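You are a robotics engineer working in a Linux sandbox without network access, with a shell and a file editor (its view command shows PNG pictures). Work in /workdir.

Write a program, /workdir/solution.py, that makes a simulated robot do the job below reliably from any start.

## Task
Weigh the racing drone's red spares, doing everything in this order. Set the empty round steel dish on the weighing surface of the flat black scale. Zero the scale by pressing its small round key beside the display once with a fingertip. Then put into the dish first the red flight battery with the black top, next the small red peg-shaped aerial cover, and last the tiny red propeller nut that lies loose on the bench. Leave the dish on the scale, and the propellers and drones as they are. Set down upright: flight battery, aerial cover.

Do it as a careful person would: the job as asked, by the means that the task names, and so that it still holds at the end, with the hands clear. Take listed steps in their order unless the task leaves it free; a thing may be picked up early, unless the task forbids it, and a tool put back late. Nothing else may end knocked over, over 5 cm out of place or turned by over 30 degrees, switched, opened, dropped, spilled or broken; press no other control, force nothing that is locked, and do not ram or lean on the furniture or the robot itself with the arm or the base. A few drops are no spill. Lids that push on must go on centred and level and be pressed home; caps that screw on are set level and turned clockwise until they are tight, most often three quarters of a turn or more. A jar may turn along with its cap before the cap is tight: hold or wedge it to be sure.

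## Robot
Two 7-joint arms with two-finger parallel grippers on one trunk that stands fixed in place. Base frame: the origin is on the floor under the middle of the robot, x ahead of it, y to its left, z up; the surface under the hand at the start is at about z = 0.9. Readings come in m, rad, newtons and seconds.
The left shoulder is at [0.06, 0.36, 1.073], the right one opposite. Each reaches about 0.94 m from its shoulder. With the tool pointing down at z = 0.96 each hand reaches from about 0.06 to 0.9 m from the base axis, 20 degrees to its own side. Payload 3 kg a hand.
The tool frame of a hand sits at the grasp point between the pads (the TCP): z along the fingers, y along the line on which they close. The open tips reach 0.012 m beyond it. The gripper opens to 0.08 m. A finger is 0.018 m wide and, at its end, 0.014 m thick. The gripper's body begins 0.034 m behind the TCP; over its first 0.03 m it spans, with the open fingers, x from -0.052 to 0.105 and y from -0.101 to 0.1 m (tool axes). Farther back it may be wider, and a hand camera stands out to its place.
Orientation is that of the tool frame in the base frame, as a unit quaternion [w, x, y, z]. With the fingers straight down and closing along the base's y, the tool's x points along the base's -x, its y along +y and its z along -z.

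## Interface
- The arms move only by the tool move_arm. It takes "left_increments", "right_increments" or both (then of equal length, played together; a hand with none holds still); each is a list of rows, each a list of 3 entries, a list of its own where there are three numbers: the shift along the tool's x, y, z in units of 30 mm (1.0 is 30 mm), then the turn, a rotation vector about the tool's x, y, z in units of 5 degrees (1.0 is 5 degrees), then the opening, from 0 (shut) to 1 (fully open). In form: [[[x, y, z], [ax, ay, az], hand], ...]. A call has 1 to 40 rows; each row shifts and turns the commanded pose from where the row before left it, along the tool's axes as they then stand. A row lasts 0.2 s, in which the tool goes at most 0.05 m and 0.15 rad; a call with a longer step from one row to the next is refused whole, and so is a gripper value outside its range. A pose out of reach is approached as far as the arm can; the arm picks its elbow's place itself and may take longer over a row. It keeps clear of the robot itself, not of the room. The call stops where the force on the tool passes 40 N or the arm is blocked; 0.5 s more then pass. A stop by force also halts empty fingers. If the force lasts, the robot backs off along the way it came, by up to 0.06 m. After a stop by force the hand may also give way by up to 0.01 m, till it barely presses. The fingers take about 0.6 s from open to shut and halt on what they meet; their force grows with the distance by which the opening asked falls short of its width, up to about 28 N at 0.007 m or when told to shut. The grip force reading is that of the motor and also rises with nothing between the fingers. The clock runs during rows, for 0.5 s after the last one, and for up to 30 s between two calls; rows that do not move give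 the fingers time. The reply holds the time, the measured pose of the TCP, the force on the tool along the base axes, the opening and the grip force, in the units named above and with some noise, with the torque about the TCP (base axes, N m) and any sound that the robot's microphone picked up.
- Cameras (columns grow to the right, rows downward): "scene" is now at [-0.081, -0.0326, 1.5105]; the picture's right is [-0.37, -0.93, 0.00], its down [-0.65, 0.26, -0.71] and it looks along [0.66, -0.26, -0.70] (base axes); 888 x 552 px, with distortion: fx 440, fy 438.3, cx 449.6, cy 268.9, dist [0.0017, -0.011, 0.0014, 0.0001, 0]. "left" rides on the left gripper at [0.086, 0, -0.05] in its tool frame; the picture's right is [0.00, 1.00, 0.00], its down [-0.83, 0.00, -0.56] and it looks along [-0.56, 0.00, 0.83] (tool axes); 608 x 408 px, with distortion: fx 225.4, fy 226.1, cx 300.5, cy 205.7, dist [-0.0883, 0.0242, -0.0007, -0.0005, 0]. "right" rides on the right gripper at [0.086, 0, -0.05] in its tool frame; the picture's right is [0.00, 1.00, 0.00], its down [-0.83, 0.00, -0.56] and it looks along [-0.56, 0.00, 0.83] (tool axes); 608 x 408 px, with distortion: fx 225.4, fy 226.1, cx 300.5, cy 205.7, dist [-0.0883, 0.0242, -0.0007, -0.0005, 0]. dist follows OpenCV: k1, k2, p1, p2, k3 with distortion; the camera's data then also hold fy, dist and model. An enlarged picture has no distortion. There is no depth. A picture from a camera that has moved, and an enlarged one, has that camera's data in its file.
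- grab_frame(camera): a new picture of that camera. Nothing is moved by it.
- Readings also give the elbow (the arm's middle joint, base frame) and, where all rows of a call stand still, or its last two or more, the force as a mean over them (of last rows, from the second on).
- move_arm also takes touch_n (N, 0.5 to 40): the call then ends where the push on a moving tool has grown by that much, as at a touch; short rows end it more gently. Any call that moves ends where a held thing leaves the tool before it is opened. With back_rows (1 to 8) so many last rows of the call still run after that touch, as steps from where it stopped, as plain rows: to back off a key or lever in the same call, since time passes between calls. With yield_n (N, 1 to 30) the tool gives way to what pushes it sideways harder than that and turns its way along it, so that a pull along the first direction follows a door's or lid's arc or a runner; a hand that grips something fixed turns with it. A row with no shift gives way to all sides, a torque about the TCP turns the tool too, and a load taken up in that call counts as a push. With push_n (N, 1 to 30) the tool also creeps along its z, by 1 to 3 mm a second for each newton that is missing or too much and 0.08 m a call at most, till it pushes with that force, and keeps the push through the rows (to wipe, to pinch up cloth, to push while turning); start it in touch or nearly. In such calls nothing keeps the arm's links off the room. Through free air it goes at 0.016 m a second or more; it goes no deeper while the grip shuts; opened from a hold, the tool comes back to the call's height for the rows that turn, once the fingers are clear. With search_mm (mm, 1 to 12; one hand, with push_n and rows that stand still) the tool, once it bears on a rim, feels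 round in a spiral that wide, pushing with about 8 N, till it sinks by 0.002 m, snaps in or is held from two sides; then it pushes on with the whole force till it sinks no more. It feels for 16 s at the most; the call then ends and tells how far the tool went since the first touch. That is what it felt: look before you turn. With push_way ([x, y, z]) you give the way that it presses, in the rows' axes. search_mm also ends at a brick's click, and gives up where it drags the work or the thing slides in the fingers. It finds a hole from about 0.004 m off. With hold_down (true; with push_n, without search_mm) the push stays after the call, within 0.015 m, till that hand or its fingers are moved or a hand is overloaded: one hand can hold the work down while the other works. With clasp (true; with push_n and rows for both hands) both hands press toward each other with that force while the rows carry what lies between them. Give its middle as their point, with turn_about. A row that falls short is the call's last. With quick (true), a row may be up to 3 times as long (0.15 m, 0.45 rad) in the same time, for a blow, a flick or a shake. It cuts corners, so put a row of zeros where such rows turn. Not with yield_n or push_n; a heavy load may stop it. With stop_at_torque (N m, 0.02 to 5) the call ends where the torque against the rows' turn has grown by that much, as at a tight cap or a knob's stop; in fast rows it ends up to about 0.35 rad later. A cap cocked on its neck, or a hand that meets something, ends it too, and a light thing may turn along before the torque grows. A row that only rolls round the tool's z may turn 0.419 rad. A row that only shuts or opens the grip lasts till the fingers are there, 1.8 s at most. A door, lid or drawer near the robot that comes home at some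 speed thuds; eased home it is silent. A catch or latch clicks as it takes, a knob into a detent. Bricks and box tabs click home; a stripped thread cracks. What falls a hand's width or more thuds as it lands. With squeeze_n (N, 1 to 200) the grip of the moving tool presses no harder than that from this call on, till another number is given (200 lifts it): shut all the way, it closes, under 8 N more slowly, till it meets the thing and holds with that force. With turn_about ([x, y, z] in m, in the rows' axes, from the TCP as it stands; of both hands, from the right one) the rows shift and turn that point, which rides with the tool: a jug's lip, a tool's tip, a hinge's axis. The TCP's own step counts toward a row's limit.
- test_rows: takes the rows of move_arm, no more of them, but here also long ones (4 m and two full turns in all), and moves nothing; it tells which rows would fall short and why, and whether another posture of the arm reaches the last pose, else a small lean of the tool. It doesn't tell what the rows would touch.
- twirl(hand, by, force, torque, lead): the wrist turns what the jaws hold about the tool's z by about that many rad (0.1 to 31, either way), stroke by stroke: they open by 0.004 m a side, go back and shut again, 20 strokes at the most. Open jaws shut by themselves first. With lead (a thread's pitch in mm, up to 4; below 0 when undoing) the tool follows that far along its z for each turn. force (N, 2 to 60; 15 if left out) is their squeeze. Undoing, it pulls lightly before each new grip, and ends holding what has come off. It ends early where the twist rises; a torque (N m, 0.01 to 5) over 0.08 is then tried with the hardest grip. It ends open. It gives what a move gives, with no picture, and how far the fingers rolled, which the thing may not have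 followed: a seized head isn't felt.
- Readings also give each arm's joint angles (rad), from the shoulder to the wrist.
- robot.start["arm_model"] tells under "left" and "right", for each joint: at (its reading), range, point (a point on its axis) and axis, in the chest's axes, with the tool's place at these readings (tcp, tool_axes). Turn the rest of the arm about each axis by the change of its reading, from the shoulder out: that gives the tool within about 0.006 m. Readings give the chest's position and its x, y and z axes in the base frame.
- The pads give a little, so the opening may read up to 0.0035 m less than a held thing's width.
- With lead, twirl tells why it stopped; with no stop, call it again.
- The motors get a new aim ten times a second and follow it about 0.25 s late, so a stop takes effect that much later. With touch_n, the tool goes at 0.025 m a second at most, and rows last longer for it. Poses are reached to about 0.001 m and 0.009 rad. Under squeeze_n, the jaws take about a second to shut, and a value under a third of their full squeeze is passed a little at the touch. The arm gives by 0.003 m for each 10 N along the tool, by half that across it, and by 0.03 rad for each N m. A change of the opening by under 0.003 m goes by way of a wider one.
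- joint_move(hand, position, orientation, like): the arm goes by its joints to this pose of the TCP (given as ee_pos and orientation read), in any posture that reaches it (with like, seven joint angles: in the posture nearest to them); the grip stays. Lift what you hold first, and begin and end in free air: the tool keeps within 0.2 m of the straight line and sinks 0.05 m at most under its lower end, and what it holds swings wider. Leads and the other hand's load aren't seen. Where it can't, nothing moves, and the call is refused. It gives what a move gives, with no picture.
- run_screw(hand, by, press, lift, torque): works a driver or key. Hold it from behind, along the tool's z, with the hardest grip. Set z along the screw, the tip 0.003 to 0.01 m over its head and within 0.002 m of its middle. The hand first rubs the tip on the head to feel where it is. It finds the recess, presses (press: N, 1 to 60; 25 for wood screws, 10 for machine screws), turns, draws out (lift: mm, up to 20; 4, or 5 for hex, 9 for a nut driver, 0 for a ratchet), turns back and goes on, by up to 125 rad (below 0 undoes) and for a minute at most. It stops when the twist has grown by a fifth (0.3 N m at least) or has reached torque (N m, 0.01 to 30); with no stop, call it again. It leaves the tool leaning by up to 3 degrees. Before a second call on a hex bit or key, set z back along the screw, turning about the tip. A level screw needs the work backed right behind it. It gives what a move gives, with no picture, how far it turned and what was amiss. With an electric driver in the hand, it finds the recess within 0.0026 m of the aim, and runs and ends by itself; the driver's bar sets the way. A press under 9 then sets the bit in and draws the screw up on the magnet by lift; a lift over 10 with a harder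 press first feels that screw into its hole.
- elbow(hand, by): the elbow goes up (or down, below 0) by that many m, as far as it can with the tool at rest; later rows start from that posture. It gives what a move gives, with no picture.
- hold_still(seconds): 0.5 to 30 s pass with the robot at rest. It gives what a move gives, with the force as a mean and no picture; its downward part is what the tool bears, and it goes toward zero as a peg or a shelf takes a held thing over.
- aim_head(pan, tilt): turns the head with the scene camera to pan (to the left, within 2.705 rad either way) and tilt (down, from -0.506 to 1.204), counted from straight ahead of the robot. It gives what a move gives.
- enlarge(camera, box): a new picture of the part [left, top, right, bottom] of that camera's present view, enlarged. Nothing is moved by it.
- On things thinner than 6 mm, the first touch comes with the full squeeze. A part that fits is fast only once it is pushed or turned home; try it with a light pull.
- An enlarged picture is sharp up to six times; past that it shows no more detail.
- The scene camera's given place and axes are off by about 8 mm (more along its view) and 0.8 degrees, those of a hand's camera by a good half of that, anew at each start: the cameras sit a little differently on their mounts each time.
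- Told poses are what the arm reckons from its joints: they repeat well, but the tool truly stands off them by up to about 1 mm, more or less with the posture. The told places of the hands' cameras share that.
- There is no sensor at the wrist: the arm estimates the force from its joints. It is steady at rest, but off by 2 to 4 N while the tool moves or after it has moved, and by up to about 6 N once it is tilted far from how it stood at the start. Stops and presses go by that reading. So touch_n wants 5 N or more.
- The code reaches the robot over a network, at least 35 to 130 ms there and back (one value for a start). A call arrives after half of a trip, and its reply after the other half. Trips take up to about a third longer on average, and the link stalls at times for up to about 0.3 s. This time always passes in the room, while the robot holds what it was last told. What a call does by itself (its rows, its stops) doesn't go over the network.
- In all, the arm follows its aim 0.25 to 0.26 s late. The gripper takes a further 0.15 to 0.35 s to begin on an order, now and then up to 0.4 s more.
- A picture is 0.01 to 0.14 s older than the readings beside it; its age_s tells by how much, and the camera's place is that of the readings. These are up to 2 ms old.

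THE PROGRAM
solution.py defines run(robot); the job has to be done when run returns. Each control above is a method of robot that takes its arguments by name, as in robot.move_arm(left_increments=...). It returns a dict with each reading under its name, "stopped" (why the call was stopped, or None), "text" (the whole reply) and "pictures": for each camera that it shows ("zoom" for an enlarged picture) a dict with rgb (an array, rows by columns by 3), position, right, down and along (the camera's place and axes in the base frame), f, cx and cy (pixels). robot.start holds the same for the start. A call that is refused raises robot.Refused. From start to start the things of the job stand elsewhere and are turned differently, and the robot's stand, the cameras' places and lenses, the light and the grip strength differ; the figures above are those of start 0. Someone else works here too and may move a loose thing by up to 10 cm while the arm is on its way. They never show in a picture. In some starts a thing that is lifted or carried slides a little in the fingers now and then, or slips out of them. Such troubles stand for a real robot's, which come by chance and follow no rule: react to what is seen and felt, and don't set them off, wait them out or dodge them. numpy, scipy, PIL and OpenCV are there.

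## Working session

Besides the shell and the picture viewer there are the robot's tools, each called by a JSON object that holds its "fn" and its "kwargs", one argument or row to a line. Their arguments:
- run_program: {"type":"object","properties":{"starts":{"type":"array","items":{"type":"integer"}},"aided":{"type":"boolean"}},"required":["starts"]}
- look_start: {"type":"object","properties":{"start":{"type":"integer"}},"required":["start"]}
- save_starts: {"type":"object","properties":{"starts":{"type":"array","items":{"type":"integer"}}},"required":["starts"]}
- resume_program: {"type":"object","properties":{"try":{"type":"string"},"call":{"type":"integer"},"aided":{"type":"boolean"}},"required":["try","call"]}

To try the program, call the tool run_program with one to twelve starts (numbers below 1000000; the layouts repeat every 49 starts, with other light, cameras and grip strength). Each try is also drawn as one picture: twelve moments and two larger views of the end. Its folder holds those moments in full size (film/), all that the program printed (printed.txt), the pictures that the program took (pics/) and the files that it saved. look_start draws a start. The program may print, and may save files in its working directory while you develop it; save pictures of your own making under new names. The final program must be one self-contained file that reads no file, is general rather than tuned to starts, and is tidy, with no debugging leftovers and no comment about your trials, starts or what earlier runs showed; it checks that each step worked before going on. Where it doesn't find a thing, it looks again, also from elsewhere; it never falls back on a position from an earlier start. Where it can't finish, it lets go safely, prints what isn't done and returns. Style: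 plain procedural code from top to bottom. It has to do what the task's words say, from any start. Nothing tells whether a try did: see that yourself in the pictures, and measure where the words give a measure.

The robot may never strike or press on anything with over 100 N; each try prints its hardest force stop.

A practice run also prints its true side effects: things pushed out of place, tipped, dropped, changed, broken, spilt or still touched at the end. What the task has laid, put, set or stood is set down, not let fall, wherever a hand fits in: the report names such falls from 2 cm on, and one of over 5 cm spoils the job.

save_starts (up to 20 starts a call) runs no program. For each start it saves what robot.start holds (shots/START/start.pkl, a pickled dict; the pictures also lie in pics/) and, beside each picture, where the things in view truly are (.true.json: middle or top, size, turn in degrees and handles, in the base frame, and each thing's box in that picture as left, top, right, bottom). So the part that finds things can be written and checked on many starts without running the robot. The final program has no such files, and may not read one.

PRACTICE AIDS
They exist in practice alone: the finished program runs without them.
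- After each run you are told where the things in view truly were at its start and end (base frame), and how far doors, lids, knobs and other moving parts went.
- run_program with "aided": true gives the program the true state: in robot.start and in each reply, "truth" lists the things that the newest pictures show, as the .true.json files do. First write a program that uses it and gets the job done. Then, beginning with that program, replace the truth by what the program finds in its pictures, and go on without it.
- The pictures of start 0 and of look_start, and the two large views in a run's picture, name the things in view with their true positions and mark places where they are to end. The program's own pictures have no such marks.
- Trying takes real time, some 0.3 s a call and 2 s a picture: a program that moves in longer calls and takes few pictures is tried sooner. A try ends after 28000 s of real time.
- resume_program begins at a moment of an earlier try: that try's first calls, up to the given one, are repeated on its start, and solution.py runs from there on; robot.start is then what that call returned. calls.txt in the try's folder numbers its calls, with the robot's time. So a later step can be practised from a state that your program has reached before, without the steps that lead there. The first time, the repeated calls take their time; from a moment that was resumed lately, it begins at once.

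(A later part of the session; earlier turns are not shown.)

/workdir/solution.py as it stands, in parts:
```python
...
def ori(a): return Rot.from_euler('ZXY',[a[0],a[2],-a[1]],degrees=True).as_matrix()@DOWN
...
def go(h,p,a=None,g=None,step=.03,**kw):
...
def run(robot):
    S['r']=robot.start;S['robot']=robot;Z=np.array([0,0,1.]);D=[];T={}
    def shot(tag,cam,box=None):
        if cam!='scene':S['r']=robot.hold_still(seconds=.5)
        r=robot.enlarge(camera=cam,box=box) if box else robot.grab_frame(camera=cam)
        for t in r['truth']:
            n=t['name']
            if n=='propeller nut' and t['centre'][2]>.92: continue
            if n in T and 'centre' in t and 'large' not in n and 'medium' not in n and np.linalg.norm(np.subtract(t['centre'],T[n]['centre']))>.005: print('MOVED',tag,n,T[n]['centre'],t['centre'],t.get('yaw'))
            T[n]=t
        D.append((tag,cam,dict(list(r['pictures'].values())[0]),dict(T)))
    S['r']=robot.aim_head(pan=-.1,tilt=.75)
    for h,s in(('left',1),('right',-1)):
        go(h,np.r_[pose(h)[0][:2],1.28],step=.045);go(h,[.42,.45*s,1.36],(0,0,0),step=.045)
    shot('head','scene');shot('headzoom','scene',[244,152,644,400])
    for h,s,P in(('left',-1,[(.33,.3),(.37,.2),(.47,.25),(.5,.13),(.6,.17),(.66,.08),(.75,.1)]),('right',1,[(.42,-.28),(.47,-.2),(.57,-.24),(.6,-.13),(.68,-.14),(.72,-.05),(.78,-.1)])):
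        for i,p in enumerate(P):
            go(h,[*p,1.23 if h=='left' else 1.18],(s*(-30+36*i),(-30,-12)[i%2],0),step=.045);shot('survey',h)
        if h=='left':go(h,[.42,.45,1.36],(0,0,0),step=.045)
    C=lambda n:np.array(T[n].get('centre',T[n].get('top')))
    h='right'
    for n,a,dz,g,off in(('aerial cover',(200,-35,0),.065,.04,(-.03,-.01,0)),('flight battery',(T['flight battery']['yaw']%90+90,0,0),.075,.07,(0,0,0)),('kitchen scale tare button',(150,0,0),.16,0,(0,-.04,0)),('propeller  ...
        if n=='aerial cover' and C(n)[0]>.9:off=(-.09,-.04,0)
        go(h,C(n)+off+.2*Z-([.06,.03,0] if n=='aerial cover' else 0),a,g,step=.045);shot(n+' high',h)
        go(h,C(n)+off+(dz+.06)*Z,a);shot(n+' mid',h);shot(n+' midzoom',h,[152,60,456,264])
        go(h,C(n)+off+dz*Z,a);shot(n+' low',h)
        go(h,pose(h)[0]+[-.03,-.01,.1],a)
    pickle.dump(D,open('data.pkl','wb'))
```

View /workdir/tmp/a.png

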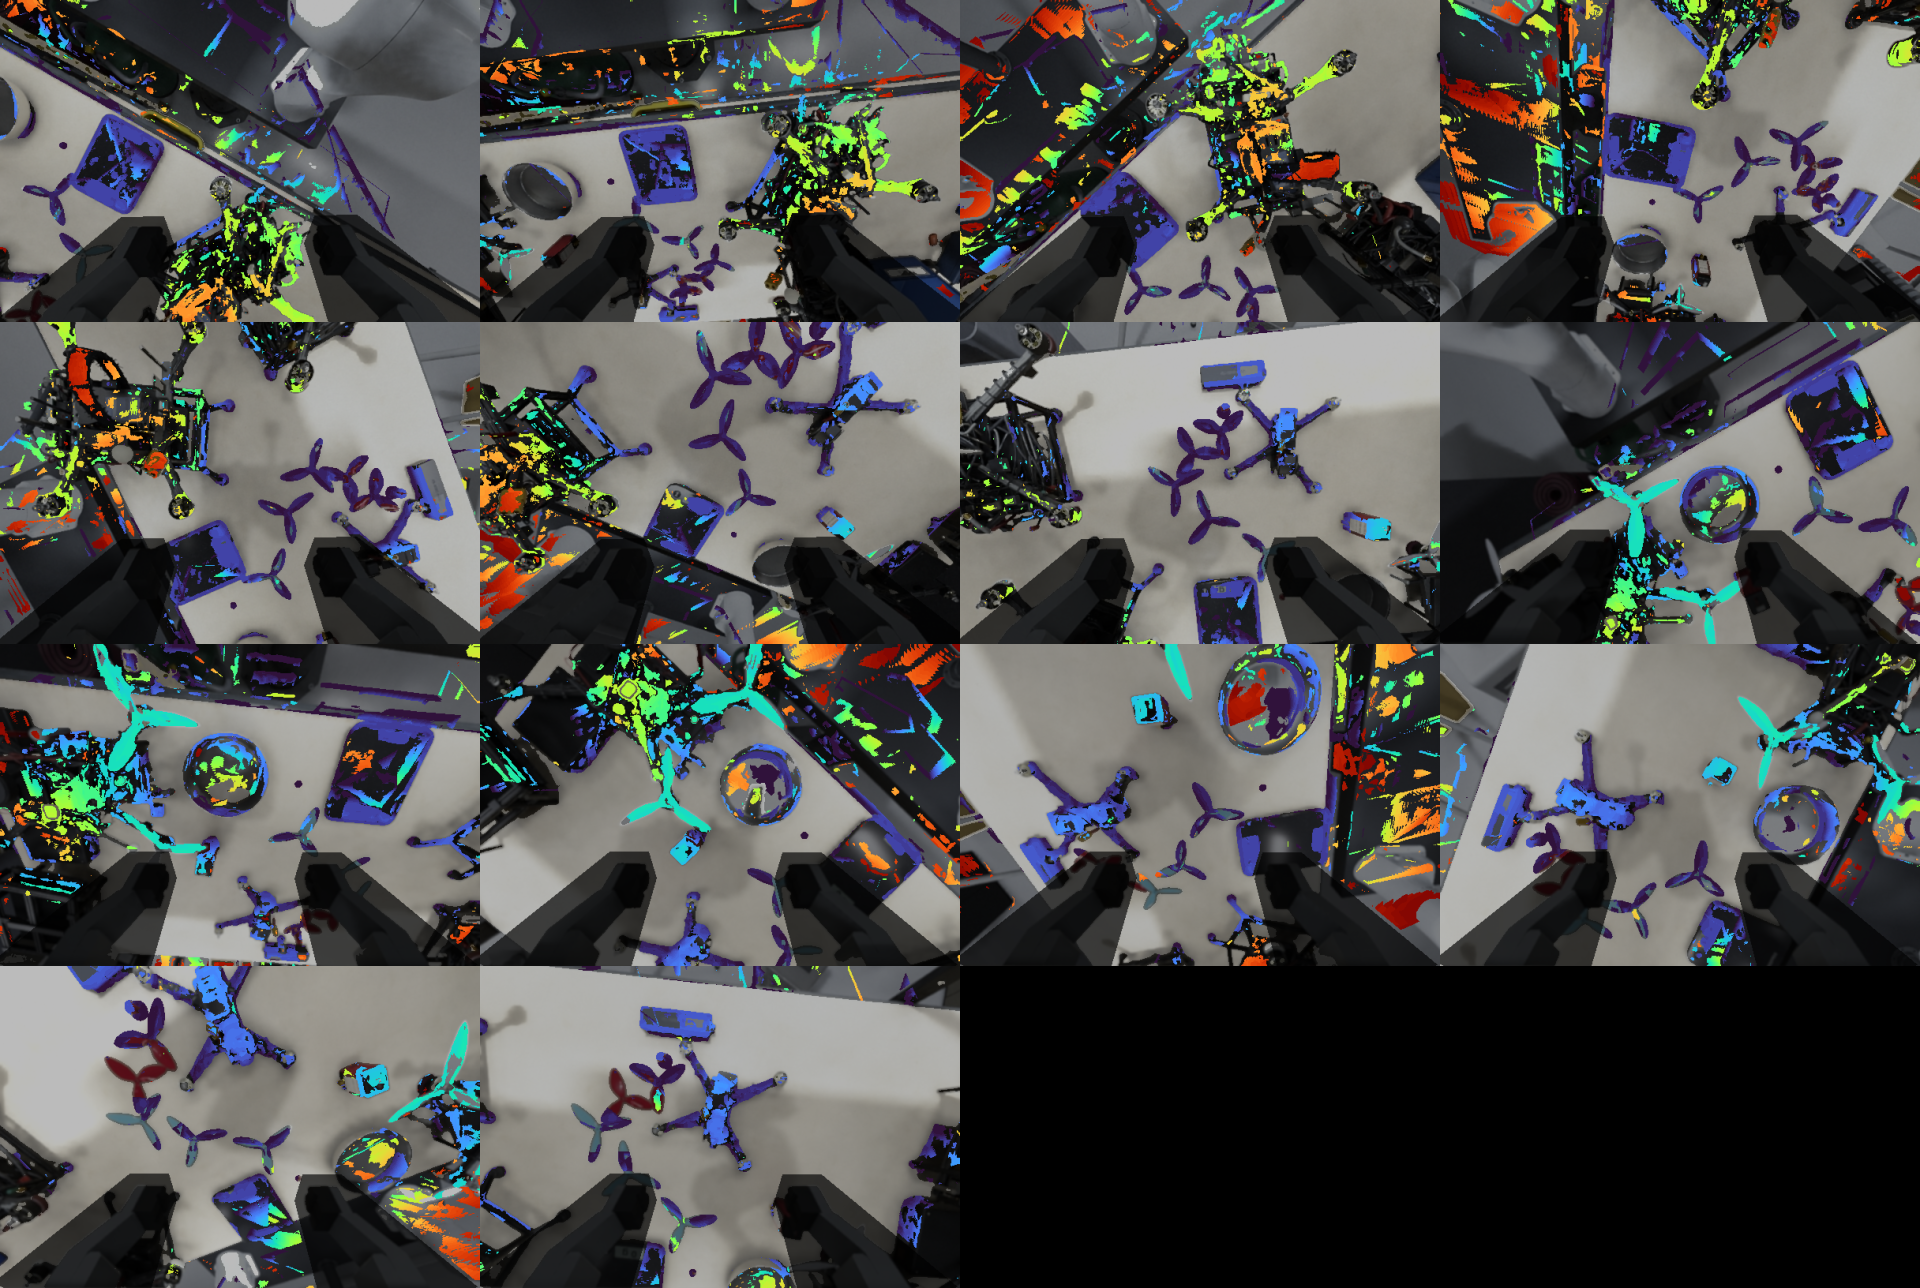

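```bash
cd /workdir && python - <<'E'
s=open('solution.py').read()
a=s.index("            go(h,[*p,1.23");b=s.index("    pickle.dump")
s=s[:a]+'''            a=(s*(-30+36*i),(-30,-15)[i%2],0);p=np.array([*p,1.24 if h=='left' else 1.19])
            for d in(-.02,.02):go(h,p+ori(a)[:,1]*d,a,.004,step=.045);shot('survey',h)
        if h=='left':go(h,[.42,.45,1.36],(0,0,0),step=.045)
'''+s[b:]
open('solution.py','w').write(s)
E
```

```text
(no output)
```

{"fn": "run_program", "kwargs": {
  "starts": [3,5,10,25,6,17,35],
  "aided": true
}}

```text
start 3: the program ran to its end; ended at 99 s after 92 calls; force stops 0; side effects: none; picture: runs/012_start3/film.png
truly, at the start (base frame, m): steel parts dish middle [0.419, -0.131, 0.921], turned 171.0 degrees; kitchen scale pan top [0.432, 0.11, 0.918], turned 90.0 degrees; kitchen scale tare button middle [0.524, 0.158, 0.919], slid to -0.0 (shut 0.0, open 0.002); flight battery middle [0.653, -0.2, 0.939], turned 148.0 degrees; dish top [0.419, -0.131, 0.914], turned 171.0 degrees; aerial cover middle [0.927, 0.073, 0.914], turned -90.0 degrees; propeller nut middle [0.477, -0.026, 0.903], turned -90.0 degrees; propeller nut middle [0.521, 0.251, 1.072], turned -90.0 degrees; research drone rear right motor middle [0.521, 0.251, 1.054], turned to -0.0 degrees (shut 0.0, open 360.0); propeller nut middle [0.598, -0.275, 0.993], turned -90.0 degrees; large clockwise propeller middle [0.616, -0.283, 0.986], turned -22.0 degrees; survey drone front left motor middle [0.598, -0.275, 0.976], turned to 0.0 degrees (shut 0.0, open 360.0); propeller nut middle [0.389, -0.293, 0.993], turned -90.0 degrees; large anticlockwise propeller middle [0.372, -0.303, 0.986], turned -150.0 degrees; survey drone front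 right motor middle [0.389, -0.293, 0.976], turned to 0.0 degrees (shut 0.0, open 360.0); propeller nut middle [0.755, 0.352, 1.07], turned -90.0 degrees
truly, at the end (base frame, m): steel parts dish middle [0.419, -0.131, 0.921], turned 171.0 degrees; kitchen scale pan top [0.432, 0.11, 0.918], turned 90.0 degrees; kitchen scale tare button middle [0.524, 0.158, 0.919], slid to -0.0 (shut 0.0, open 0.002); flight battery middle [0.653, -0.2, 0.939], turned 148.0 degrees; dish top [0.419, -0.131, 0.914], turned 171.0 degrees; aerial cover middle [0.927, 0.073, 0.914], turned -90.0 degrees; propeller nut middle [0.477, -0.026, 0.903], turned -90.0 degrees; propeller nut middle [0.737, -0.109, 0.936], turned -90.0 degrees; far racing drone front right motor middle [0.737, -0.109, 0.919], turned to -0.0 degrees (shut 0.0, open 360.0); racing drone middle [0.844, -0.044, 0.936], turned -90.0 degrees; propeller nut middle [0.913, -0.158, 0.936], turned -90.0 degrees; far racing drone rear right motor middle [0.913, -0.158, 0.919], turned to -0.0 degrees (shut 0.0, open 360.0); propeller nut middle [0.598, -0.275, 0.993], turned -90.0 degrees; propeller nut middle [0.48, 0.562, 1.072], turned -90.0 degrees; large clockwise propeller middle [0.616, -0.283, 0.986], turned -22.0 degrees; propeller nut middle [0.789, 0.07, 0.936], turned -90.0 degrees
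truly, parts that move: kitchen scale tare button slides from 0 (shut) to 2 (open) mm: -0 at the start, -0 to -0 on the way, -0 at the end; research drone rear right motor turns from 0 (shut) to 360 (open) degrees: -0 at the start, -0 to -0 on the way, -0 at the end; survey drone front left motor turns from 0 (shut) to 360 (open) degrees: 0 at the start, 0 to 0 on the way, 0 at the end; survey drone front right motor turns from 0 (shut) to 360 (open) degrees: 0 at the start, 0 to 0 on the way, 0 at the end; research drone front left motor turns from 0 (shut) to 360 (open) degrees: -0 at the start, -0 to -0 on the way, -0 at the end; research drone front right motor turns from 0 (shut) to 360 (open) degrees: -0 at the start, -0 to -0 on the way, -0 at the end; research drone rear left motor turns from 0 (shut) to 360 (open) degrees: -0 at the start, -0 to -0 on the way, -0 at the end; second research drone front right motor turns from 0 (shut) to 360 (open) degrees: -0 at the start, -0 to -0 on the way, -0 at the end
MOVED head usb plug [0.398, 0.502, 1.019] [0.375, 0.486, 1.017] -122.0
MOVED head usb plug [0.375, 0.486, 1.017] [0.362, 0.469, 1.016] -122.0
MOVED headzoom usb plug [0.362, 0.469, 1.016] [0.398, 0.502, 1.019] -122.0
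MOVED headzoom usb plug [0.398, 0.502, 1.019] [0.375, 0.486, 1.017] -122.0
MOVED headzoom usb plug [0.375, 0.486, 1.017] [0.362, 0.469, 1.016] -122.0
MOVED survey usb plug [0.362, 0.469, 1.016] [0.375, 0.486, 1.017] -122.0
MOVED survey usb plug [0.375, 0.486, 1.017] [0.398, 0.502, 1.019] -122.0
MOVED survey usb plug [0.398, 0.502, 1.019] [0.362, 0.469, 1.016] -122.0
MOVED survey usb plug [0.362, 0.469, 1.016] [0.375, 0.486, 1.017] -122.0
MOVED survey usb plug [0.375, 0.486, 1.017] [0.398, 0.502, 1.019] -122.0
MOVED survey usb plug [0.398, 0.502, 1.019] [0.362, 0.469, 1.016] -122.0
MOVED survey usb plug [0.362, 0.469, 1.016] [0.375, 0.486, 1.017] -122.0
MOVED survey usb plug [0.375, 0.486, 1.017] [0.362, 0.469, 1.016] -122.0
MOVED survey usb plug [0.362, 0.469, 1.016] [0.375, 0.486, 1.017] -122.0
MOVED survey usb plug [0.375, 0.486, 1.017] [0.362, 0.469, 1.016] -122.0
MOVED survey usb plug [0.362, 0.469, 1.016] [0.375, 0.486, 1.017] -122.0
MOVED survey usb plug [0.375, 0.486, 1.017] [0.362, 0.469, 1.016] -122.0

start 5: the program ran to its end; ended at 98 s after 92 calls; force stops 0; side effects: none; picture: runs/012_start5/film.png
truly, at the start (base frame, m): steel parts dish middle [0.37, -0.22, 0.921], turned -90.0 degrees; kitchen scale pan top [0.332, 0.06, 0.918], turned 90.0 degrees; kitchen scale tare button middle [0.424, 0.109, 0.919], slid to -0.0 (shut 0.0, open 0.002); flight battery middle [0.492, -0.231, 0.939], turned -68.0 degrees; dish top [0.37, -0.22, 0.914], turned -90.0 degrees; aerial cover middle [0.827, 0.024, 0.914], turned -90.0 degrees; propeller nut middle [0.377, -0.076, 0.903], turned -90.0 degrees; propeller nut middle [0.421, 0.201, 1.072], turned -90.0 degrees; research drone rear right motor middle [0.421, 0.201, 1.054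], turned to -0.0 degrees (shut 0.0, open 360.0); large clockwise propeller middle [0.517, -0.333, 0.986], turned -22.0 degrees; survey drone front left motor middle [0.499, -0.325, 0.976], turned to 0.0 degrees (shut 0.0, open 360.0); propeller nut middle [0.655, 0.302, 1.07], turned -90.0 degrees; second research drone front right motor middle [0.655, 0.302, 1.052], turned to -0.0 degrees (shut 0.0, open 360.0); propeller nut middle [0.813, -0.208, 0.936], turned -90.0 degrees; sensor frame middle [0.715, -0.593, 0.953], turned -90.0 degrees; propeller nut middle [0.637, -0.159, 0.936], turned -90.0 degrees
truly, at the end (base frame, m): steel parts dish middle [0.37, -0.22, 0.921], turned -90.0 degrees; kitchen scale pan top [0.332, 0.06, 0.918], turned 90.0 degrees; kitchen scale tare button middle [0.424, 0.109, 0.919], slid to -0.0 (shut 0.0, open 0.002); flight battery middle [0.492, -0.231, 0.939], turned -68.0 degrees; dish top [0.37, -0.22, 0.914], turned -90.0 degrees; aerial cover middle [0.827, 0.024, 0.914], turned -90.0 degrees; propeller nut middle [0.377, -0.076, 0.903], turned -90.0 degrees; propeller nut middle [0.813, -0.208, 0.936], turned -90.0 degrees; racing drone middle [0.744, -0.094, 0.936], turned -90.0 degrees; propeller nut middle [0.851, -0.02, 0.936], turned -90.0 degrees; far racing drone rear right motor middle [0.813, -0.208, 0.919], turned to -0.0 degrees (shut 0.0, open 360.0); propeller nut middle [0.637, -0.159, 0.936], turned -90.0 degrees; far racing drone rear left motor middle [0.851, -0.02, 0.919], turned to -0.0 degrees (shut 0.0, open 360.0); propeller nut middle [0.382, 0.512, 1.072], turned -90.0 degrees; propeller nut middle [0.688, 0.021, 0.936], turned -90.0 degrees; far racing drone front right motor middle [0.637,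 -0.159, 0.919], turned to -0.0 degrees (shut 0.0, open 360.0)
truly, parts that move: kitchen scale tare button slides from 0 (shut) to 2 (open) mm: -0 at the start, -0 to -0 on the way, -0 at the end; research drone rear right motor turns from 0 (shut) to 360 (open) degrees: -0 at the start, -0 to -0 on the way, -0 at the end; survey drone front left motor turns from 0 (shut) to 360 (open) degrees: 0 at the start, 0 to 0 on the way, 0 at the end; second research drone front right motor turns from 0 (shut) to 360 (open) degrees: -0 at the start, -0 to -0 on the way, -0 at the end; far racing drone rear right motor turns from 0 (shut) to 360 (open) degrees: -0 at the start, -0 to -0 on the way, -0 at the end; research drone front left motor turns from 0 (shut) to 360 (open) degrees: 0 at the start, 0 to 0 on the way, 0 at the end; research drone rear left motor turns from 0 (shut) to 360 (open) degrees: 0 at the start, 0 to 0 on the way, 0 at the end; research drone front right motor turns from 0 (shut) to 360 (open) degrees: -0 at the start, -0 to -0 on the way, -0 at the end
MOVED head usb plug [0.299, 0.452, 1.019] [0.276, 0.436, 1.017] -122.0
MOVED headzoom usb plug [0.276, 0.436, 1.017] [0.299, 0.452, 1.019] -122.0
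MOVED headzoom usb plug [0.299, 0.452, 1.019] [0.276, 0.436, 1.017] -122.0
MOVED survey usb plug [0.276, 0.436, 1.017] [0.263, 0.419, 1.016] -122.0
MOVED survey usb plug [0.263, 0.419, 1.016] [0.276, 0.436, 1.017] -122.0
MOVED survey usb cable [0.317, 0.473, 1.004] [0.238, 0.395, 1.006] None
MOVED survey usb plug [0.276, 0.436, 1.017] [0.299, 0.452, 1.019] -122.0
MOVED survey usb plug [0.299, 0.452, 1.019] [0.263, 0.419, 1.016] -122.0
MOVED survey usb plug [0.263, 0.419, 1.016] [0.276, 0.436, 1.017] -122.0
MOVED survey usb plug [0.276, 0.436, 1.017] [0.299, 0.452, 1.019] -122.0
MOVED survey usb plug [0.299, 0.452, 1.019] [0.263, 0.419, 1.016] -122.0

start 10: the program ran to its end; ended at 92 s after 92 calls; force stops 0; side effects: none; picture: runs/012_start10/film.png
truly, at the start (base frame, m): steel parts dish middle [0.37, -0.22, 0.921], turned -90.0 degrees; kitchen scale pan top [0.332, 0.06, 0.918], turned 90.0 degrees; kitchen scale tare button middle [0.424, 0.109, 0.919], slid to -0.0 (shut 0.0, open 0.002); flight battery middle [0.527, -0.234, 0.939], turned 42.0 degrees; dish top [0.37, -0.22, 0.914], turned -90.0 degrees; aerial cover middle [0.827, 0.024, 0.914], turned -90.0 degrees; propeller nut middle [0.377, -0.076, 0.903], turned -90.0 degrees; propeller nut middle [0.424, 0.202, 1.072], turned -90.0 degrees; research drone rear right motor middle [0.424, 0.202, 1.054], turned to -0.0 degrees (shut 0.0, open 360.0); kitchen scale middle [0.35, 0.06, 0.909], turned 90.0 degrees; propeller nut middle [0.499, -0.325, 0.993], turned -90.0 degrees; large clockwise propeller middle [0.517, -0.333, 0.986], turned -22.0 degrees; survey drone front left motor middle [0.499, -0.325, 0.976], turned to 0.0 degrees (shut 0.0, open 360.0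); propeller nut middle [0.253, 0.284, 1.072], turned -90.0 degrees; research drone front right motor middle [0.253, 0.284, 1.054], turned to 0.0 degrees (shut 0.0, open 360.0); propeller nut middle [0.813, -0.208, 0.936], turned -90.0 degrees
truly, at the end (base frame, m): steel parts dish middle [0.37, -0.22, 0.921], turned -90.0 degrees; kitchen scale pan top [0.332, 0.06, 0.918], turned 90.0 degrees; kitchen scale tare button middle [0.424, 0.109, 0.919], slid to -0.0 (shut 0.0, open 0.002); flight battery middle [0.527, -0.234, 0.939], turned 42.0 degrees; dish top [0.37, -0.22, 0.914], turned -90.0 degrees; aerial cover middle [0.827, 0.024, 0.914], turned -90.0 degrees; propeller nut middle [0.377, -0.076, 0.903], turned -90.0 degrees; propeller nut middle [0.813, -0.208, 0.936], turned -90.0 degrees; racing drone middle [0.744, -0.094, 0.936], turned -90.0 degrees; propeller nut middle [0.851, -0.02, 0.936], turned -90.0 degrees; far racing drone rear right motor middle [0.813, -0.208, 0.919], turned to -0.0 degrees (shut 0.0, open 360.0); propeller nut middle [0.637, -0.159, 0.936], turned -90.0 degrees; far racing drone rear left motor middle [0.851, -0.02, 0.919], turned to -0.0 degrees (shut 0.0, open 360.0); propeller nut middle [0.384, 0.513, 1.072], turned -90.0 degrees; propeller nut middle [0.688, 0.021, 0.936], turned -90.0 degrees; far racing drone front right motor middle [0.637, -0.159, 0.919], turned to -0.0 degrees (shut 0.0, open 360.0)
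truly, parts that move: kitchen scale tare button slides from 0 (shut) to 2 (open) mm: -0 at the start, -0 to -0 on the way, -0 at the end; research drone rear right motor turns from 0 (shut) to 360 (open) degrees: -0 at the start, -0 to -0 on the way, -0 at the end; survey drone front left motor turns from 0 (shut) to 360 (open) degrees: 0 at the start, 0 to 0 on the way, 0 at the end; research drone front right motor turns from 0 (shut) to 360 (open) degrees: 0 at the start, 0 to 0 on the way, 0 at the end; far racing drone rear right motor turns from 0 (shut) to 360 (open) degrees: -0 at the start, -0 to -0 on the way, -0 at the end; research drone front left motor turns from 0 (shut) to 360 (open) degrees: 0 at the start, 0 to 0 on the way, 0 at the end; research drone rear left motor turns from 0 (shut) to 360 (open) degrees: 0 at the start, 0 to 0 on the way, 0 at the end; second research drone front right motor turns from 0 (shut) to 360 (open) degrees: -0 at the start, -0 to -0 on the way, -0 at the end
MOVED head usb plug [0.301, 0.453, 1.019] [0.279, 0.437, 1.017] -122.0
MOVED headzoom usb plug [0.279, 0.437, 1.017] [0.301, 0.453, 1.019] -122.0
MOVED headzoom usb plug [0.301, 0.453, 1.019] [0.279, 0.437, 1.017] -122.0
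MOVED survey usb plug [0.279, 0.437, 1.017] [0.265, 0.421, 1.016] -122.0
MOVED survey usb cable [0.32, 0.475, 1.004] [0.241, 0.397, 1.006] None
MOVED survey usb plug [0.265, 0.421, 1.016] [0.279, 0.437, 1.017] -122.0
MOVED survey usb plug [0.279, 0.437, 1.017] [0.301, 0.453, 1.019] -122.0
MOVED survey usb plug [0.301, 0.453, 1.019] [0.265, 0.421, 1.016] -122.0
MOVED survey usb plug [0.265, 0.421, 1.016] [0.279, 0.437, 1.017] -122.0
MOVED survey usb plug [0.279, 0.437, 1.017] [0.301, 0.453, 1.019] -122.0
MOVED survey usb plug [0.301, 0.453, 1.019] [0.265, 0.421, 1.016] -122.0
MOVED survey usb plug [0.265, 0.421, 1.016] [0.279, 0.437, 1.017] -122.0

start 25: the program ran to its end; ended at 94 s after 92 calls; force stops 0; side effects: none; picture: runs/012_start25/film.png
truly, at the start (base frame, m): steel parts dish middle [0.47, -0.22, 0.921], turned -90.0 degrees; kitchen scale pan top [0.432, 0.06, 0.918], turned 90.0 degrees; kitchen scale tare button middle [0.524, 0.108, 0.919], slid to -0.0 (shut 0.0, open 0.002); flight battery middle [0.647, -0.245, 0.939], turned -5.0 degrees; dish top [0.47, -0.22, 0.914], turned -90.0 degrees; aerial cover middle [0.927, 0.023, 0.914], turned -90.0 degrees; propeller nut middle [0.477, -0.076, 0.903], turned -90.0 degrees; propeller nut middle [0.521, 0.201, 1.072], turned -90.0 degrees; research drone rear right motor middle [0.521, 0.201, 1.054], turned to -0.0 degrees (shut 0.0, open 360.0); propeller nut middle [0.755, 0.302, 1.07], turned -90.0 degrees; second research drone front right motor middle [0.755, 0.302, 1.052], turned to -0.0 degrees (shut 0.0, open 360.0); propeller nut middle [0.389, -0.343, 0.993], turned -90.0 degrees; large anticlockwise propeller middle [0.372, -0.353, 0.986], turned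 -150.0 degrees; survey drone front right motor middle [0.389, -0.343, 0.976], turned to 0.0 degrees (shut 0.0, open 360.0); propeller nut middle [0.598, -0.325, 0.993], turned -90.0 degrees; propeller nut middle [0.645, 0.422, 1.072], turned -90.0 degrees
truly, at the end (base frame, m): steel parts dish middle [0.47, -0.22, 0.921], turned -90.0 degrees; kitchen scale pan top [0.432, 0.06, 0.918], turned 90.0 degrees; kitchen scale tare button middle [0.524, 0.108, 0.919], slid to -0.0 (shut 0.0, open 0.002); flight battery middle [0.647, -0.245, 0.939], turned -5.0 degrees; dish top [0.47, -0.22, 0.914], turned -90.0 degrees; aerial cover middle [0.927, 0.023, 0.914], turned -90.0 degrees; propeller nut middle [0.477, -0.076, 0.903], turned -90.0 degrees; propeller nut middle [0.737, -0.159, 0.936], turned -90.0 degrees; far racing drone front right motor middle [0.737, -0.159, 0.919], turned to -0.0 degrees (shut 0.0, open 360.0); racing drone middle [0.844, -0.094, 0.936], turned -90.0 degrees; propeller nut middle [0.788, 0.02, 0.936], turned -90.0 degrees; propeller nut middle [0.913, -0.208, 0.936], turned -90.0 degrees; propeller nut middle [0.48, 0.512, 1.072], turned -90.0 degrees; far racing drone front left motor middle [0.788, 0.02, 0.919], turned to -0.0 degrees (shut 0.0, open 360.0); far racing drone rear right motor middle [0.913, -0.208, 0.919], turned to -0.0 degrees (shut 0.0, open 360.0); research drone front left motor middle [0.48, 0.512, 1.054], turned to -0.0 degrees (shut 0.0, open 360.0)
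truly, parts that move: kitchen scale tare button slides from 0 (shut) to 2 (open) mm: -0 at the start, -0 to -0 on the way, -0 at the end; research drone rear right motor turns from 0 (shut) to 360 (open) degrees: -0 at the start, -0 to -0 on the way, -0 at the end; second research drone front right motor turns from 0 (shut) to 360 (open) degrees: -0 at the start, -0 to -0 on the way, -0 at the end; survey drone front right motor turns from 0 (shut) to 360 (open) degrees: 0 at the start, 0 to 0 on the way, 0 at the end; survey drone front left motor turns from 0 (shut) to 360 (open) degrees: 0 at the start, 0 to 0 on the way, 0 at the end; research drone front left motor turns from 0 (shut) to 360 (open) degrees: -0 at the start, -0 to -0 on the way, -0 at the end; research drone front right motor turns from 0 (shut) to 360 (open) degrees: -0 at the start, -0 to -0 on the way, -0 at the end; research drone rear left motor turns from 0 (shut) to 360 (open) degrees: -0 at the start, -0 to -0 on the way, -0 at the end
MOVED head usb plug [0.398, 0.452, 1.019] [0.375, 0.436, 1.017] -122.0
MOVED head usb plug [0.375, 0.436, 1.017] [0.362, 0.419, 1.016] -122.0
MOVED headzoom usb plug [0.362, 0.419, 1.016] [0.398, 0.452, 1.019] -122.0
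MOVED headzoom usb plug [0.398, 0.452, 1.019] [0.375, 0.436, 1.017] -122.0
MOVED headzoom usb plug [0.375, 0.436, 1.017] [0.362, 0.419, 1.016] -122.0
MOVED survey usb plug [0.362, 0.419, 1.016] [0.375, 0.436, 1.017] -122.0
MOVED survey usb plug [0.375, 0.436, 1.017] [0.398, 0.452, 1.019] -122.0
MOVED survey usb plug [0.398, 0.452, 1.019] [0.362, 0.419, 1.016] -122.0
MOVED survey usb plug [0.362, 0.419, 1.016] [0.375, 0.436, 1.017] -122.0
MOVED survey usb plug [0.375, 0.436, 1.017] [0.398, 0.452, 1.019] -122.0
MOVED survey usb cable [0.337, 0.395, 1.006] [0.359, 0.459, 0.997] None
MOVED survey usb cable [0.359, 0.459, 0.997] [0.337, 0.395, 1.006] None
MOVED survey usb plug [0.398, 0.452, 1.019] [0.362, 0.419, 1.016] -122.0
MOVED survey usb plug [0.362, 0.419, 1.016] [0.375, 0.436, 1.017] -122.0
MOVED survey usb plug [0.375, 0.436, 1.017] [0.398, 0.452, 1.019] -122.0
MOVED survey usb plug [0.398, 0.452, 1.019] [0.362, 0.419, 1.016] -122.0
MOVED survey usb plug [0.362, 0.419, 1.016] [0.375, 0.436, 1.017] -122.0
MOVED survey usb plug [0.375, 0.436, 1.017] [0.398, 0.452, 1.019] -122.0
MOVED survey usb plug [0.398, 0.452, 1.019] [0.362, 0.419, 1.016] -122.0
MOVED survey usb plug [0.362, 0.419, 1.016] [0.375, 0.436, 1.017] -122.0
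MOVED survey usb plug [0.375, 0.436, 1.017] [0.362, 0.419, 1.016] -122.0

start 6: the program ran to its end; ended at 92 s after 92 calls; force stops 0; side effects: none; picture: runs/012_start6/film.png
truly, at the start (base frame, m): steel parts dish middle [0.42, -0.27, 0.921], turned -90.0 degrees; kitchen scale pan top [0.382, 0.01, 0.918], turned 90.0 degrees; kitchen scale tare button middle [0.474, 0.058, 0.919], slid to -0.0 (shut 0.0, open 0.002); flight battery middle [0.621, -0.276, 0.939], turned 132.0 degrees; dish top [0.42, -0.27, 0.914], turned -90.0 degrees; aerial cover middle [0.877, -0.027, 0.914], turned -90.0 degrees; propeller nut middle [0.434, -0.16, 0.903], turned 150.0 degrees; propeller nut middle [0.471, 0.151, 1.072], turned -90.0 degrees; research drone rear right motor middle [0.471, 0.151, 1.054], turned to -0.0 degrees (shut 0.0, open 360.0); propeller nut middle [0.705, 0.252, 1.07], turned -90.0 degrees; second research drone front right motor middle [0.705, 0.252, 1.052], turned to -0.0 degrees (shut 0.0, open 360.0); propeller nut middle [0.339, -0.393, 0.993], turned -90.0 degrees; large anticlockwise propeller middle [0.322, -0.403, 0.986], turned -150.0 degrees; medium anticlockwise propeller middle [0.633, 0.013, 0.904], turned -105.0 degrees; survey drone front right motor middle [0.339, -0.393, 0.976], turned to 0.0 degrees (shut 0.0, open 360.0); research drone rear left motor middle [0.595, 0.372, 1.054], turned to -0.0 degrees (shut 0.0, open 360.0)
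truly, at the end (base frame, m): steel parts dish middle [0.42, -0.27, 0.921], turned -90.0 degrees; kitchen scale pan top [0.382, 0.01, 0.918], turned 90.0 degrees; kitchen scale tare button middle [0.474, 0.058, 0.919], slid to -0.0 (shut 0.0, open 0.002); flight battery middle [0.621, -0.276, 0.939], turned 132.0 degrees; dish top [0.42, -0.27, 0.914], turned -90.0 degrees; aerial cover middle [0.877, -0.027, 0.914], turned -90.0 degrees; propeller nut middle [0.434, -0.16, 0.903], turned 150.0 degrees; racing drone middle [0.794, -0.144, 0.936], turned -90.0 degrees; propeller nut middle [0.738, -0.03, 0.936], turned -90.0 degrees; propeller nut middle [0.901, -0.07, 0.936], turned -90.0 degrees; propeller nut middle [0.687, -0.209, 0.936], turned -90.0 degrees; far racing drone front left motor middle [0.738, -0.03, 0.919], turned to -0.0 degrees (shut 0.0, open 360.0); propeller nut middle [0.43, 0.462, 1.072], turned -90.0 degrees; far racing drone rear left motor middle [0.901, -0.07, 0.919], turned to -0.0 degrees (shut 0.0, open 360.0); far racing drone front right motor middle [0.687, -0.209, 0.919], turned to -0.0 degrees (shut 0.0, open 360.0); propeller nut middle [0.863, -0.258, 0.936], turned -90.0 degrees
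truly, parts that move: kitchen scale tare button slides from 0 (shut) to 2 (open) mm: -0 at the start, -0 to -0 on the way, -0 at the end; research drone rear right motor turns from 0 (shut) to 360 (open) degrees: -0 at the start, -0 to -0 on the way, -0 at the end; second research drone front right motor turns from 0 (shut) to 360 (open) degrees: -0 at the start, -0 to -0 on the way, -0 at the end; survey drone front right motor turns from 0 (shut) to 360 (open) degrees: 0 at the start, 0 to 0 on the way, 0 at the end; research drone rear left motor turns from 0 (shut) to 360 (open) degrees: -0 at the start, -0 to -0 on the way, -0 at the end; survey drone front left motor turns from 0 (shut) to 360 (open) degrees: 0 at the start, 0 to 0 on the way, 0 at the end; research drone front left motor turns from 0 (shut) to 360 (open) degrees: -0 at the start, -0 to -0 on the way, -0 at the end; research drone front right motor turns from 0 (shut) to 360 (open) degrees: -0 at the start, -0 to -0 on the way, -0 at the end
MOVED head usb plug [0.348, 0.402, 1.019] [0.325, 0.386, 1.017] -122.0
MOVED head usb plug [0.325, 0.386, 1.017] [0.312, 0.369, 1.016] -122.0
MOVED headzoom usb plug [0.312, 0.369, 1.016] [0.348, 0.402, 1.019] -122.0
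MOVED headzoom usb plug [0.348, 0.402, 1.019] [0.325, 0.386, 1.017] -122.0
MOVED headzoom usb plug [0.325, 0.386, 1.017] [0.312, 0.369, 1.016] -122.0
MOVED survey usb plug [0.312, 0.369, 1.016] [0.325, 0.386, 1.017] -122.0
MOVED survey usb cable [0.309, 0.409, 0.997] [0.287, 0.345, 1.006] None
MOVED survey usb plug [0.325, 0.386, 1.017] [0.348, 0.402, 1.019] -122.0
MOVED survey usb plug [0.348, 0.402, 1.019] [0.312, 0.369, 1.016] -122.0
MOVED survey usb plug [0.312, 0.369, 1.016] [0.325, 0.386, 1.017] -122.0
MOVED survey usb plug [0.325, 0.386, 1.017] [0.348, 0.402, 1.019] -122.0
MOVED survey usb cable [0.287, 0.345, 1.006] [0.309, 0.409, 0.997] None
MOVED survey usb cable [0.309, 0.409, 0.997] [0.287, 0.345, 1.006] None
MOVED survey usb plug [0.348, 0.402, 1.019] [0.312, 0.369, 1.016] -122.0
MOVED survey usb plug [0.312, 0.369, 1.016] [0.325, 0.386, 1.017] -122.0
MOVED survey usb plug [0.325, 0.386, 1.017] [0.348, 0.402, 1.019] -122.0
MOVED survey usb plug [0.348, 0.402, 1.019] [0.312, 0.369, 1.016] -122.0
MOVED survey usb plug [0.312, 0.369, 1.016] [0.325, 0.386, 1.017] -122.0
MOVED survey usb plug [0.325, 0.386, 1.017] [0.348, 0.402, 1.019] -122.0

start 17: the program ran to its end; ended at 101 s after 92 calls; force stops 0; side effects: none; picture: runs/012_start17/film.png
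truly, at the start (base frame, m): steel parts dish middle [0.388, -0.217, 0.921], turned 3.0 degrees; kitchen scale pan top [0.382, 0.06, 0.918], turned 90.0 degrees; kitchen scale tare button middle [0.474, 0.108, 0.919], slid to -0.0 (shut 0.0, open 0.002); flight battery middle [0.563, -0.218, 0.939], turned 146.0 degrees; dish top [0.388, -0.217, 0.914], turned 3.0 degrees; aerial cover middle [0.877, 0.023, 0.914], turned -90.0 degrees; propeller nut middle [0.427, -0.076, 0.903], turned -90.0 degrees; propeller nut middle [0.471, 0.201, 1.072], turned -90.0 degrees; propeller nut middle [0.548, -0.325, 0.993], turned -90.0 degrees; research drone rear right motor middle [0.471, 0.201, 1.054], turned to -0.0 degrees (shut 0.0, open 360.0); large clockwise propeller middle [0.566, -0.333, 0.986], turned -22.0 degrees; survey drone front left motor middle [0.548, -0.325, 0.976], turned to 0.0 degrees (shut 0.0, open 360.0); survey drone middle [0.461, -0.479, 1.004], turned -90.0 degrees; propeller nut middle [0.339, -0.343, 0.993], turned -90.0 degrees; large anticlockwise propeller middle [0.322, -0.353, 0.986], turned -150.0 degrees; propeller nut middle [0.3, 0.283, 1.072], turned -90.0 degrees
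truly, at the end (base frame, m): steel parts dish middle [0.388, -0.217, 0.921], turned 3.0 degrees; kitchen scale pan top [0.382, 0.06, 0.918], turned 90.0 degrees; kitchen scale tare button middle [0.474, 0.108, 0.919], slid to -0.0 (shut 0.0, open 0.002); flight battery middle [0.563, -0.218, 0.939], turned 146.0 degrees; dish top [0.388, -0.217, 0.914], turned 3.0 degrees; aerial cover middle [0.877, 0.023, 0.914], turned -90.0 degrees; propeller nut middle [0.427, -0.076, 0.903], turned -90.0 degrees; racing drone middle [0.794, -0.094, 0.936], turned -90.0 degrees; propeller nut middle [0.687, -0.159, 0.936], turned -90.0 degrees; propeller nut middle [0.863, -0.208, 0.936], turned -90.0 degrees; far racing drone front right motor middle [0.687, -0.159, 0.919], turned to -0.0 degrees (shut 0.0, open 360.0); propeller nut middle [0.738, 0.02, 0.936], turned -90.0 degrees; propeller nut middle [0.43, 0.512, 1.072], turned -90.0 degrees; far racing drone rear right motor middle [0.863, -0.208, 0.919], turned to -0.0 degrees (shut 0.0, open 360.0); propeller nut middle [0.901, -0.02, 0.936], turned -90.0 degrees; far racing drone front left motor middle [0.738, 0.02, 0.919], turned to -0.0 degrees (shut 0.0, open 360.0)
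truly, parts that move: kitchen scale tare button slides from 0 (shut) to 2 (open) mm: -0 at the start, -0 to -0 on the way, -0 at the end; research drone rear right motor turns from 0 (shut) to 360 (open) degrees: -0 at the start, -0 to -0 on the way, -0 at the end; survey drone front left motor turns from 0 (shut) to 360 (open) degrees: 0 at the start, 0 to 0 on the way, 0 at the end; survey drone front right motor turns from 0 (shut) to 360 (open) degrees: 0 at the start, 0 to 0 on the way, 0 at the end; research drone front left motor turns from 0 (shut) to 360 (open) degrees: -0 at the start, -0 to -0 on the way, -0 at the end; research drone rear left motor turns from 0 (shut) to 360 (open) degrees: -0 at the start, -0 to -0 on the way, -0 at the end; research drone front right motor turns from 0 (shut) to 360 (open) degrees: -0 at the start, -0 to -0 on the way, -0 at the end; second research drone front right motor turns from 0 (shut) to 360 (open) degrees: -0 at the start, -0 to -0 on the way, -0 at the end
MOVED head usb plug [0.348, 0.452, 1.019] [0.325, 0.436, 1.017] -122.0
MOVED head usb plug [0.325, 0.436, 1.017] [0.312, 0.419, 1.016] -122.0
MOVED headzoom usb plug [0.312, 0.419, 1.016] [0.348, 0.452, 1.019] -122.0
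MOVED headzoom usb plug [0.348, 0.452, 1.019] [0.325, 0.436, 1.017] -122.0
MOVED headzoom usb plug [0.325, 0.436, 1.017] [0.312, 0.419, 1.016] -122.0
MOVED survey usb plug [0.312, 0.419, 1.016] [0.325, 0.436, 1.017] -122.0
MOVED survey usb plug [0.325, 0.436, 1.017] [0.348, 0.452, 1.019] -122.0
MOVED survey usb plug [0.348, 0.452, 1.019] [0.312, 0.419, 1.016] -122.0
MOVED survey usb plug [0.312, 0.419, 1.016] [0.325, 0.436, 1.017] -122.0
MOVED survey usb plug [0.325, 0.436, 1.017] [0.348, 0.452, 1.019] -122.0
MOVED survey usb plug [0.348, 0.452, 1.019] [0.312, 0.419, 1.016] -122.0
MOVED survey usb plug [0.312, 0.419, 1.016] [0.325, 0.436, 1.017] -122.0
MOVED survey usb plug [0.325, 0.436, 1.017] [0.348, 0.452, 1.019] -122.0
MOVED survey usb plug [0.348, 0.452, 1.019] [0.312, 0.419, 1.016] -122.0
MOVED survey usb plug [0.312, 0.419, 1.016] [0.325, 0.436, 1.017] -122.0
MOVED survey usb plug [0.325, 0.436, 1.017] [0.348, 0.452, 1.019] -122.0

start 35: the program ran to its end; ended at 98 s after 92 calls; force stops 0; side effects: none; picture: runs/012_start35/film.png
truly, at the start (base frame, m): steel parts dish middle [0.47, -0.27, 0.921], turned -90.0 degrees; kitchen scale pan top [0.432, 0.01, 0.918], turned 90.0 degrees; kitchen scale tare button middle [0.524, 0.059, 0.919], slid to -0.0 (shut 0.0, open 0.002); flight battery middle [0.665, -0.256, 0.939], turned 167.0 degrees; dish top [0.47, -0.27, 0.914], turned -90.0 degrees; aerial cover middle [0.927, -0.026, 0.914], turned -90.0 degrees; propeller nut middle [0.477, -0.126, 0.903], turned -90.0 degrees; propeller nut middle [0.521, 0.152, 1.072], turned -90.0 degrees; research drone rear right motor middle [0.521, 0.152, 1.054], turned to -0.0 degrees (shut 0.0, open 360.0); propeller nut middle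 [0.599, -0.375, 0.993], turned -90.0 degrees; large clockwise propeller middle [0.617, -0.383, 0.986], turned -22.0 degrees; propeller nut middle [0.755, 0.252, 1.07], turned -90.0 degrees; survey drone front left motor middle [0.599, -0.375, 0.976], turned to 0.0 degrees (shut 0.0, open 360.0); second research drone front right motor middle [0.755, 0.252, 1.052], turned to -0.0 degrees (shut 0.0, open 360.0); propeller nut middle [0.389, -0.392, 0.993], turned -90.0 degrees; large anticlockwise propeller middle [0.372, -0.403, 0.986], turned -150.0 degrees
truly, at the end (base frame, m): steel parts dish middle [0.47, -0.27, 0.921], turned -90.0 degrees; kitchen scale pan top [0.432, 0.01, 0.918], turned 90.0 degrees; kitchen scale tare button middle [0.524, 0.059, 0.919], slid to -0.0 (shut 0.0, open 0.002); flight battery middle [0.665, -0.256, 0.939], turned 167.0 degrees; dish top [0.47, -0.27, 0.914], turned -90.0 degrees; aerial cover middle [0.927, -0.026, 0.914], turned -90.0 degrees; propeller nut middle [0.477, -0.126, 0.903], turned -90.0 degrees; propeller nut middle [0.788, -0.03, 0.936], turned -90.0 degrees; propeller nut middle [0.737, -0.209, 0.936], turned -90.0 degrees; racing drone middle [0.844, -0.144, 0.936], turned -90.0 degrees; far racing drone front left motor middle [0.788, -0.03, 0.919], turned to -0.0 degrees (shut 0.0, open 360.0); far racing drone front right motor middle [0.737, -0.209, 0.919], turned to -0.0 degrees (shut 0.0, open 360.0); propeller nut middle [0.48, 0.462, 1.072], turned -90.0 degrees; propeller nut middle [0.951, -0.07, 0.936], turned -90.0 degrees; research drone front left motor middle [0.48, 0.462, 1.054], turned to -0.0 degrees (shut 0.0, open 360.0); propeller nut middle [0.913, -0.258, 0.936], turned -90.0 degrees
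truly, parts that move: kitchen scale tare button slides from 0 (shut) to 2 (open) mm: -0 at the start, -0 to -0 on the way, -0 at the end; research drone rear right motor turns from 0 (shut) to 360 (open) degrees: -0 at the start, -0 to -0 on the way, -0 at the end; survey drone front left motor turns from 0 (shut) to 360 (open) degrees: 0 at the start, 0 to 0 on the way, 0 at the end; second research drone front right motor turns from 0 (shut) to 360 (open) degrees: -0 at the start, -0 to -0 on the way, -0 at the end; survey drone front right motor turns from 0 (shut) to 360 (open) degrees: 0 at the start, 0 to 0 on the way, 0 at the end; research drone front left motor turns from 0 (shut) to 360 (open) degrees: -0 at the start, -0 to -0 on the way, -0 at the end; research drone front right motor turns from 0 (shut) to 360 (open) degrees: -0 at the start, -0 to -0 on the way, -0 at the end; research drone rear left motor turns from 0 (shut) to 360 (open) degrees: -0 at the start, -0 to -0 on the way, -0 at the end
MOVED head usb plug [0.398, 0.402, 1.019] [0.375, 0.386, 1.017] -122.0
MOVED head usb plug [0.375, 0.386, 1.017] [0.362, 0.369, 1.016] -122.0
MOVED headzoom usb plug [0.362, 0.369, 1.016] [0.398, 0.402, 1.019] -122.0
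MOVED headzoom usb plug [0.398, 0.402, 1.019] [0.375, 0.386, 1.017] -122.0
MOVED headzoom usb plug [0.375, 0.386, 1.017] [0.362, 0.369, 1.016] -122.0
MOVED survey usb cable [0.359, 0.409, 0.997] [0.337, 0.345, 1.006] None
MOVED survey usb plug [0.362, 0.369, 1.016] [0.375, 0.386, 1.017] -122.0
MOVED survey usb plug [0.375, 0.386, 1.017] [0.398, 0.402, 1.019] -122.0
MOVED survey usb cable [0.337, 0.345, 1.006] [0.359, 0.409, 0.997] None
MOVED survey usb plug [0.398, 0.402, 1.019] [0.362, 0.369, 1.016] -122.0
MOVED survey usb cable [0.359, 0.409, 0.997] [0.337, 0.345, 1.006] None
MOVED survey usb plug [0.362, 0.369, 1.016] [0.375, 0.386, 1.017] -122.0
MOVED survey usb plug [0.375, 0.386, 1.017] [0.398, 0.402, 1.019] -122.0
MOVED survey usb cable [0.337, 0.345, 1.006] [0.359, 0.409, 0.997] None
MOVED survey usb cable [0.359, 0.409, 0.997] [0.337, 0.345, 1.006] None
MOVED survey usb plug [0.398, 0.402, 1.019] [0.362, 0.369, 1.016] -122.0
MOVED survey usb plug [0.362, 0.369, 1.016] [0.375, 0.386, 1.017] -122.0
MOVED survey usb plug [0.375, 0.386, 1.017] [0.398, 0.402, 1.019] -122.0
MOVED survey usb plug [0.398, 0.402, 1.019] [0.362, 0.369, 1.016] -122.0
MOVED survey usb plug [0.362, 0.369, 1.016] [0.375, 0.386, 1.017] -122.0
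MOVED survey usb plug [0.375, 0.386, 1.017] [0.398, 0.402, 1.019] -122.0
MOVED survey usb plug [0.398, 0.402, 1.019] [0.362, 0.369, 1.016] -122.0
MOVED survey usb plug [0.362, 0.369, 1.016] [0.375, 0.386, 1.017] -122.0
MOVED survey usb plug [0.375, 0.386, 1.017] [0.398, 0.402, 1.019] -122.0
```

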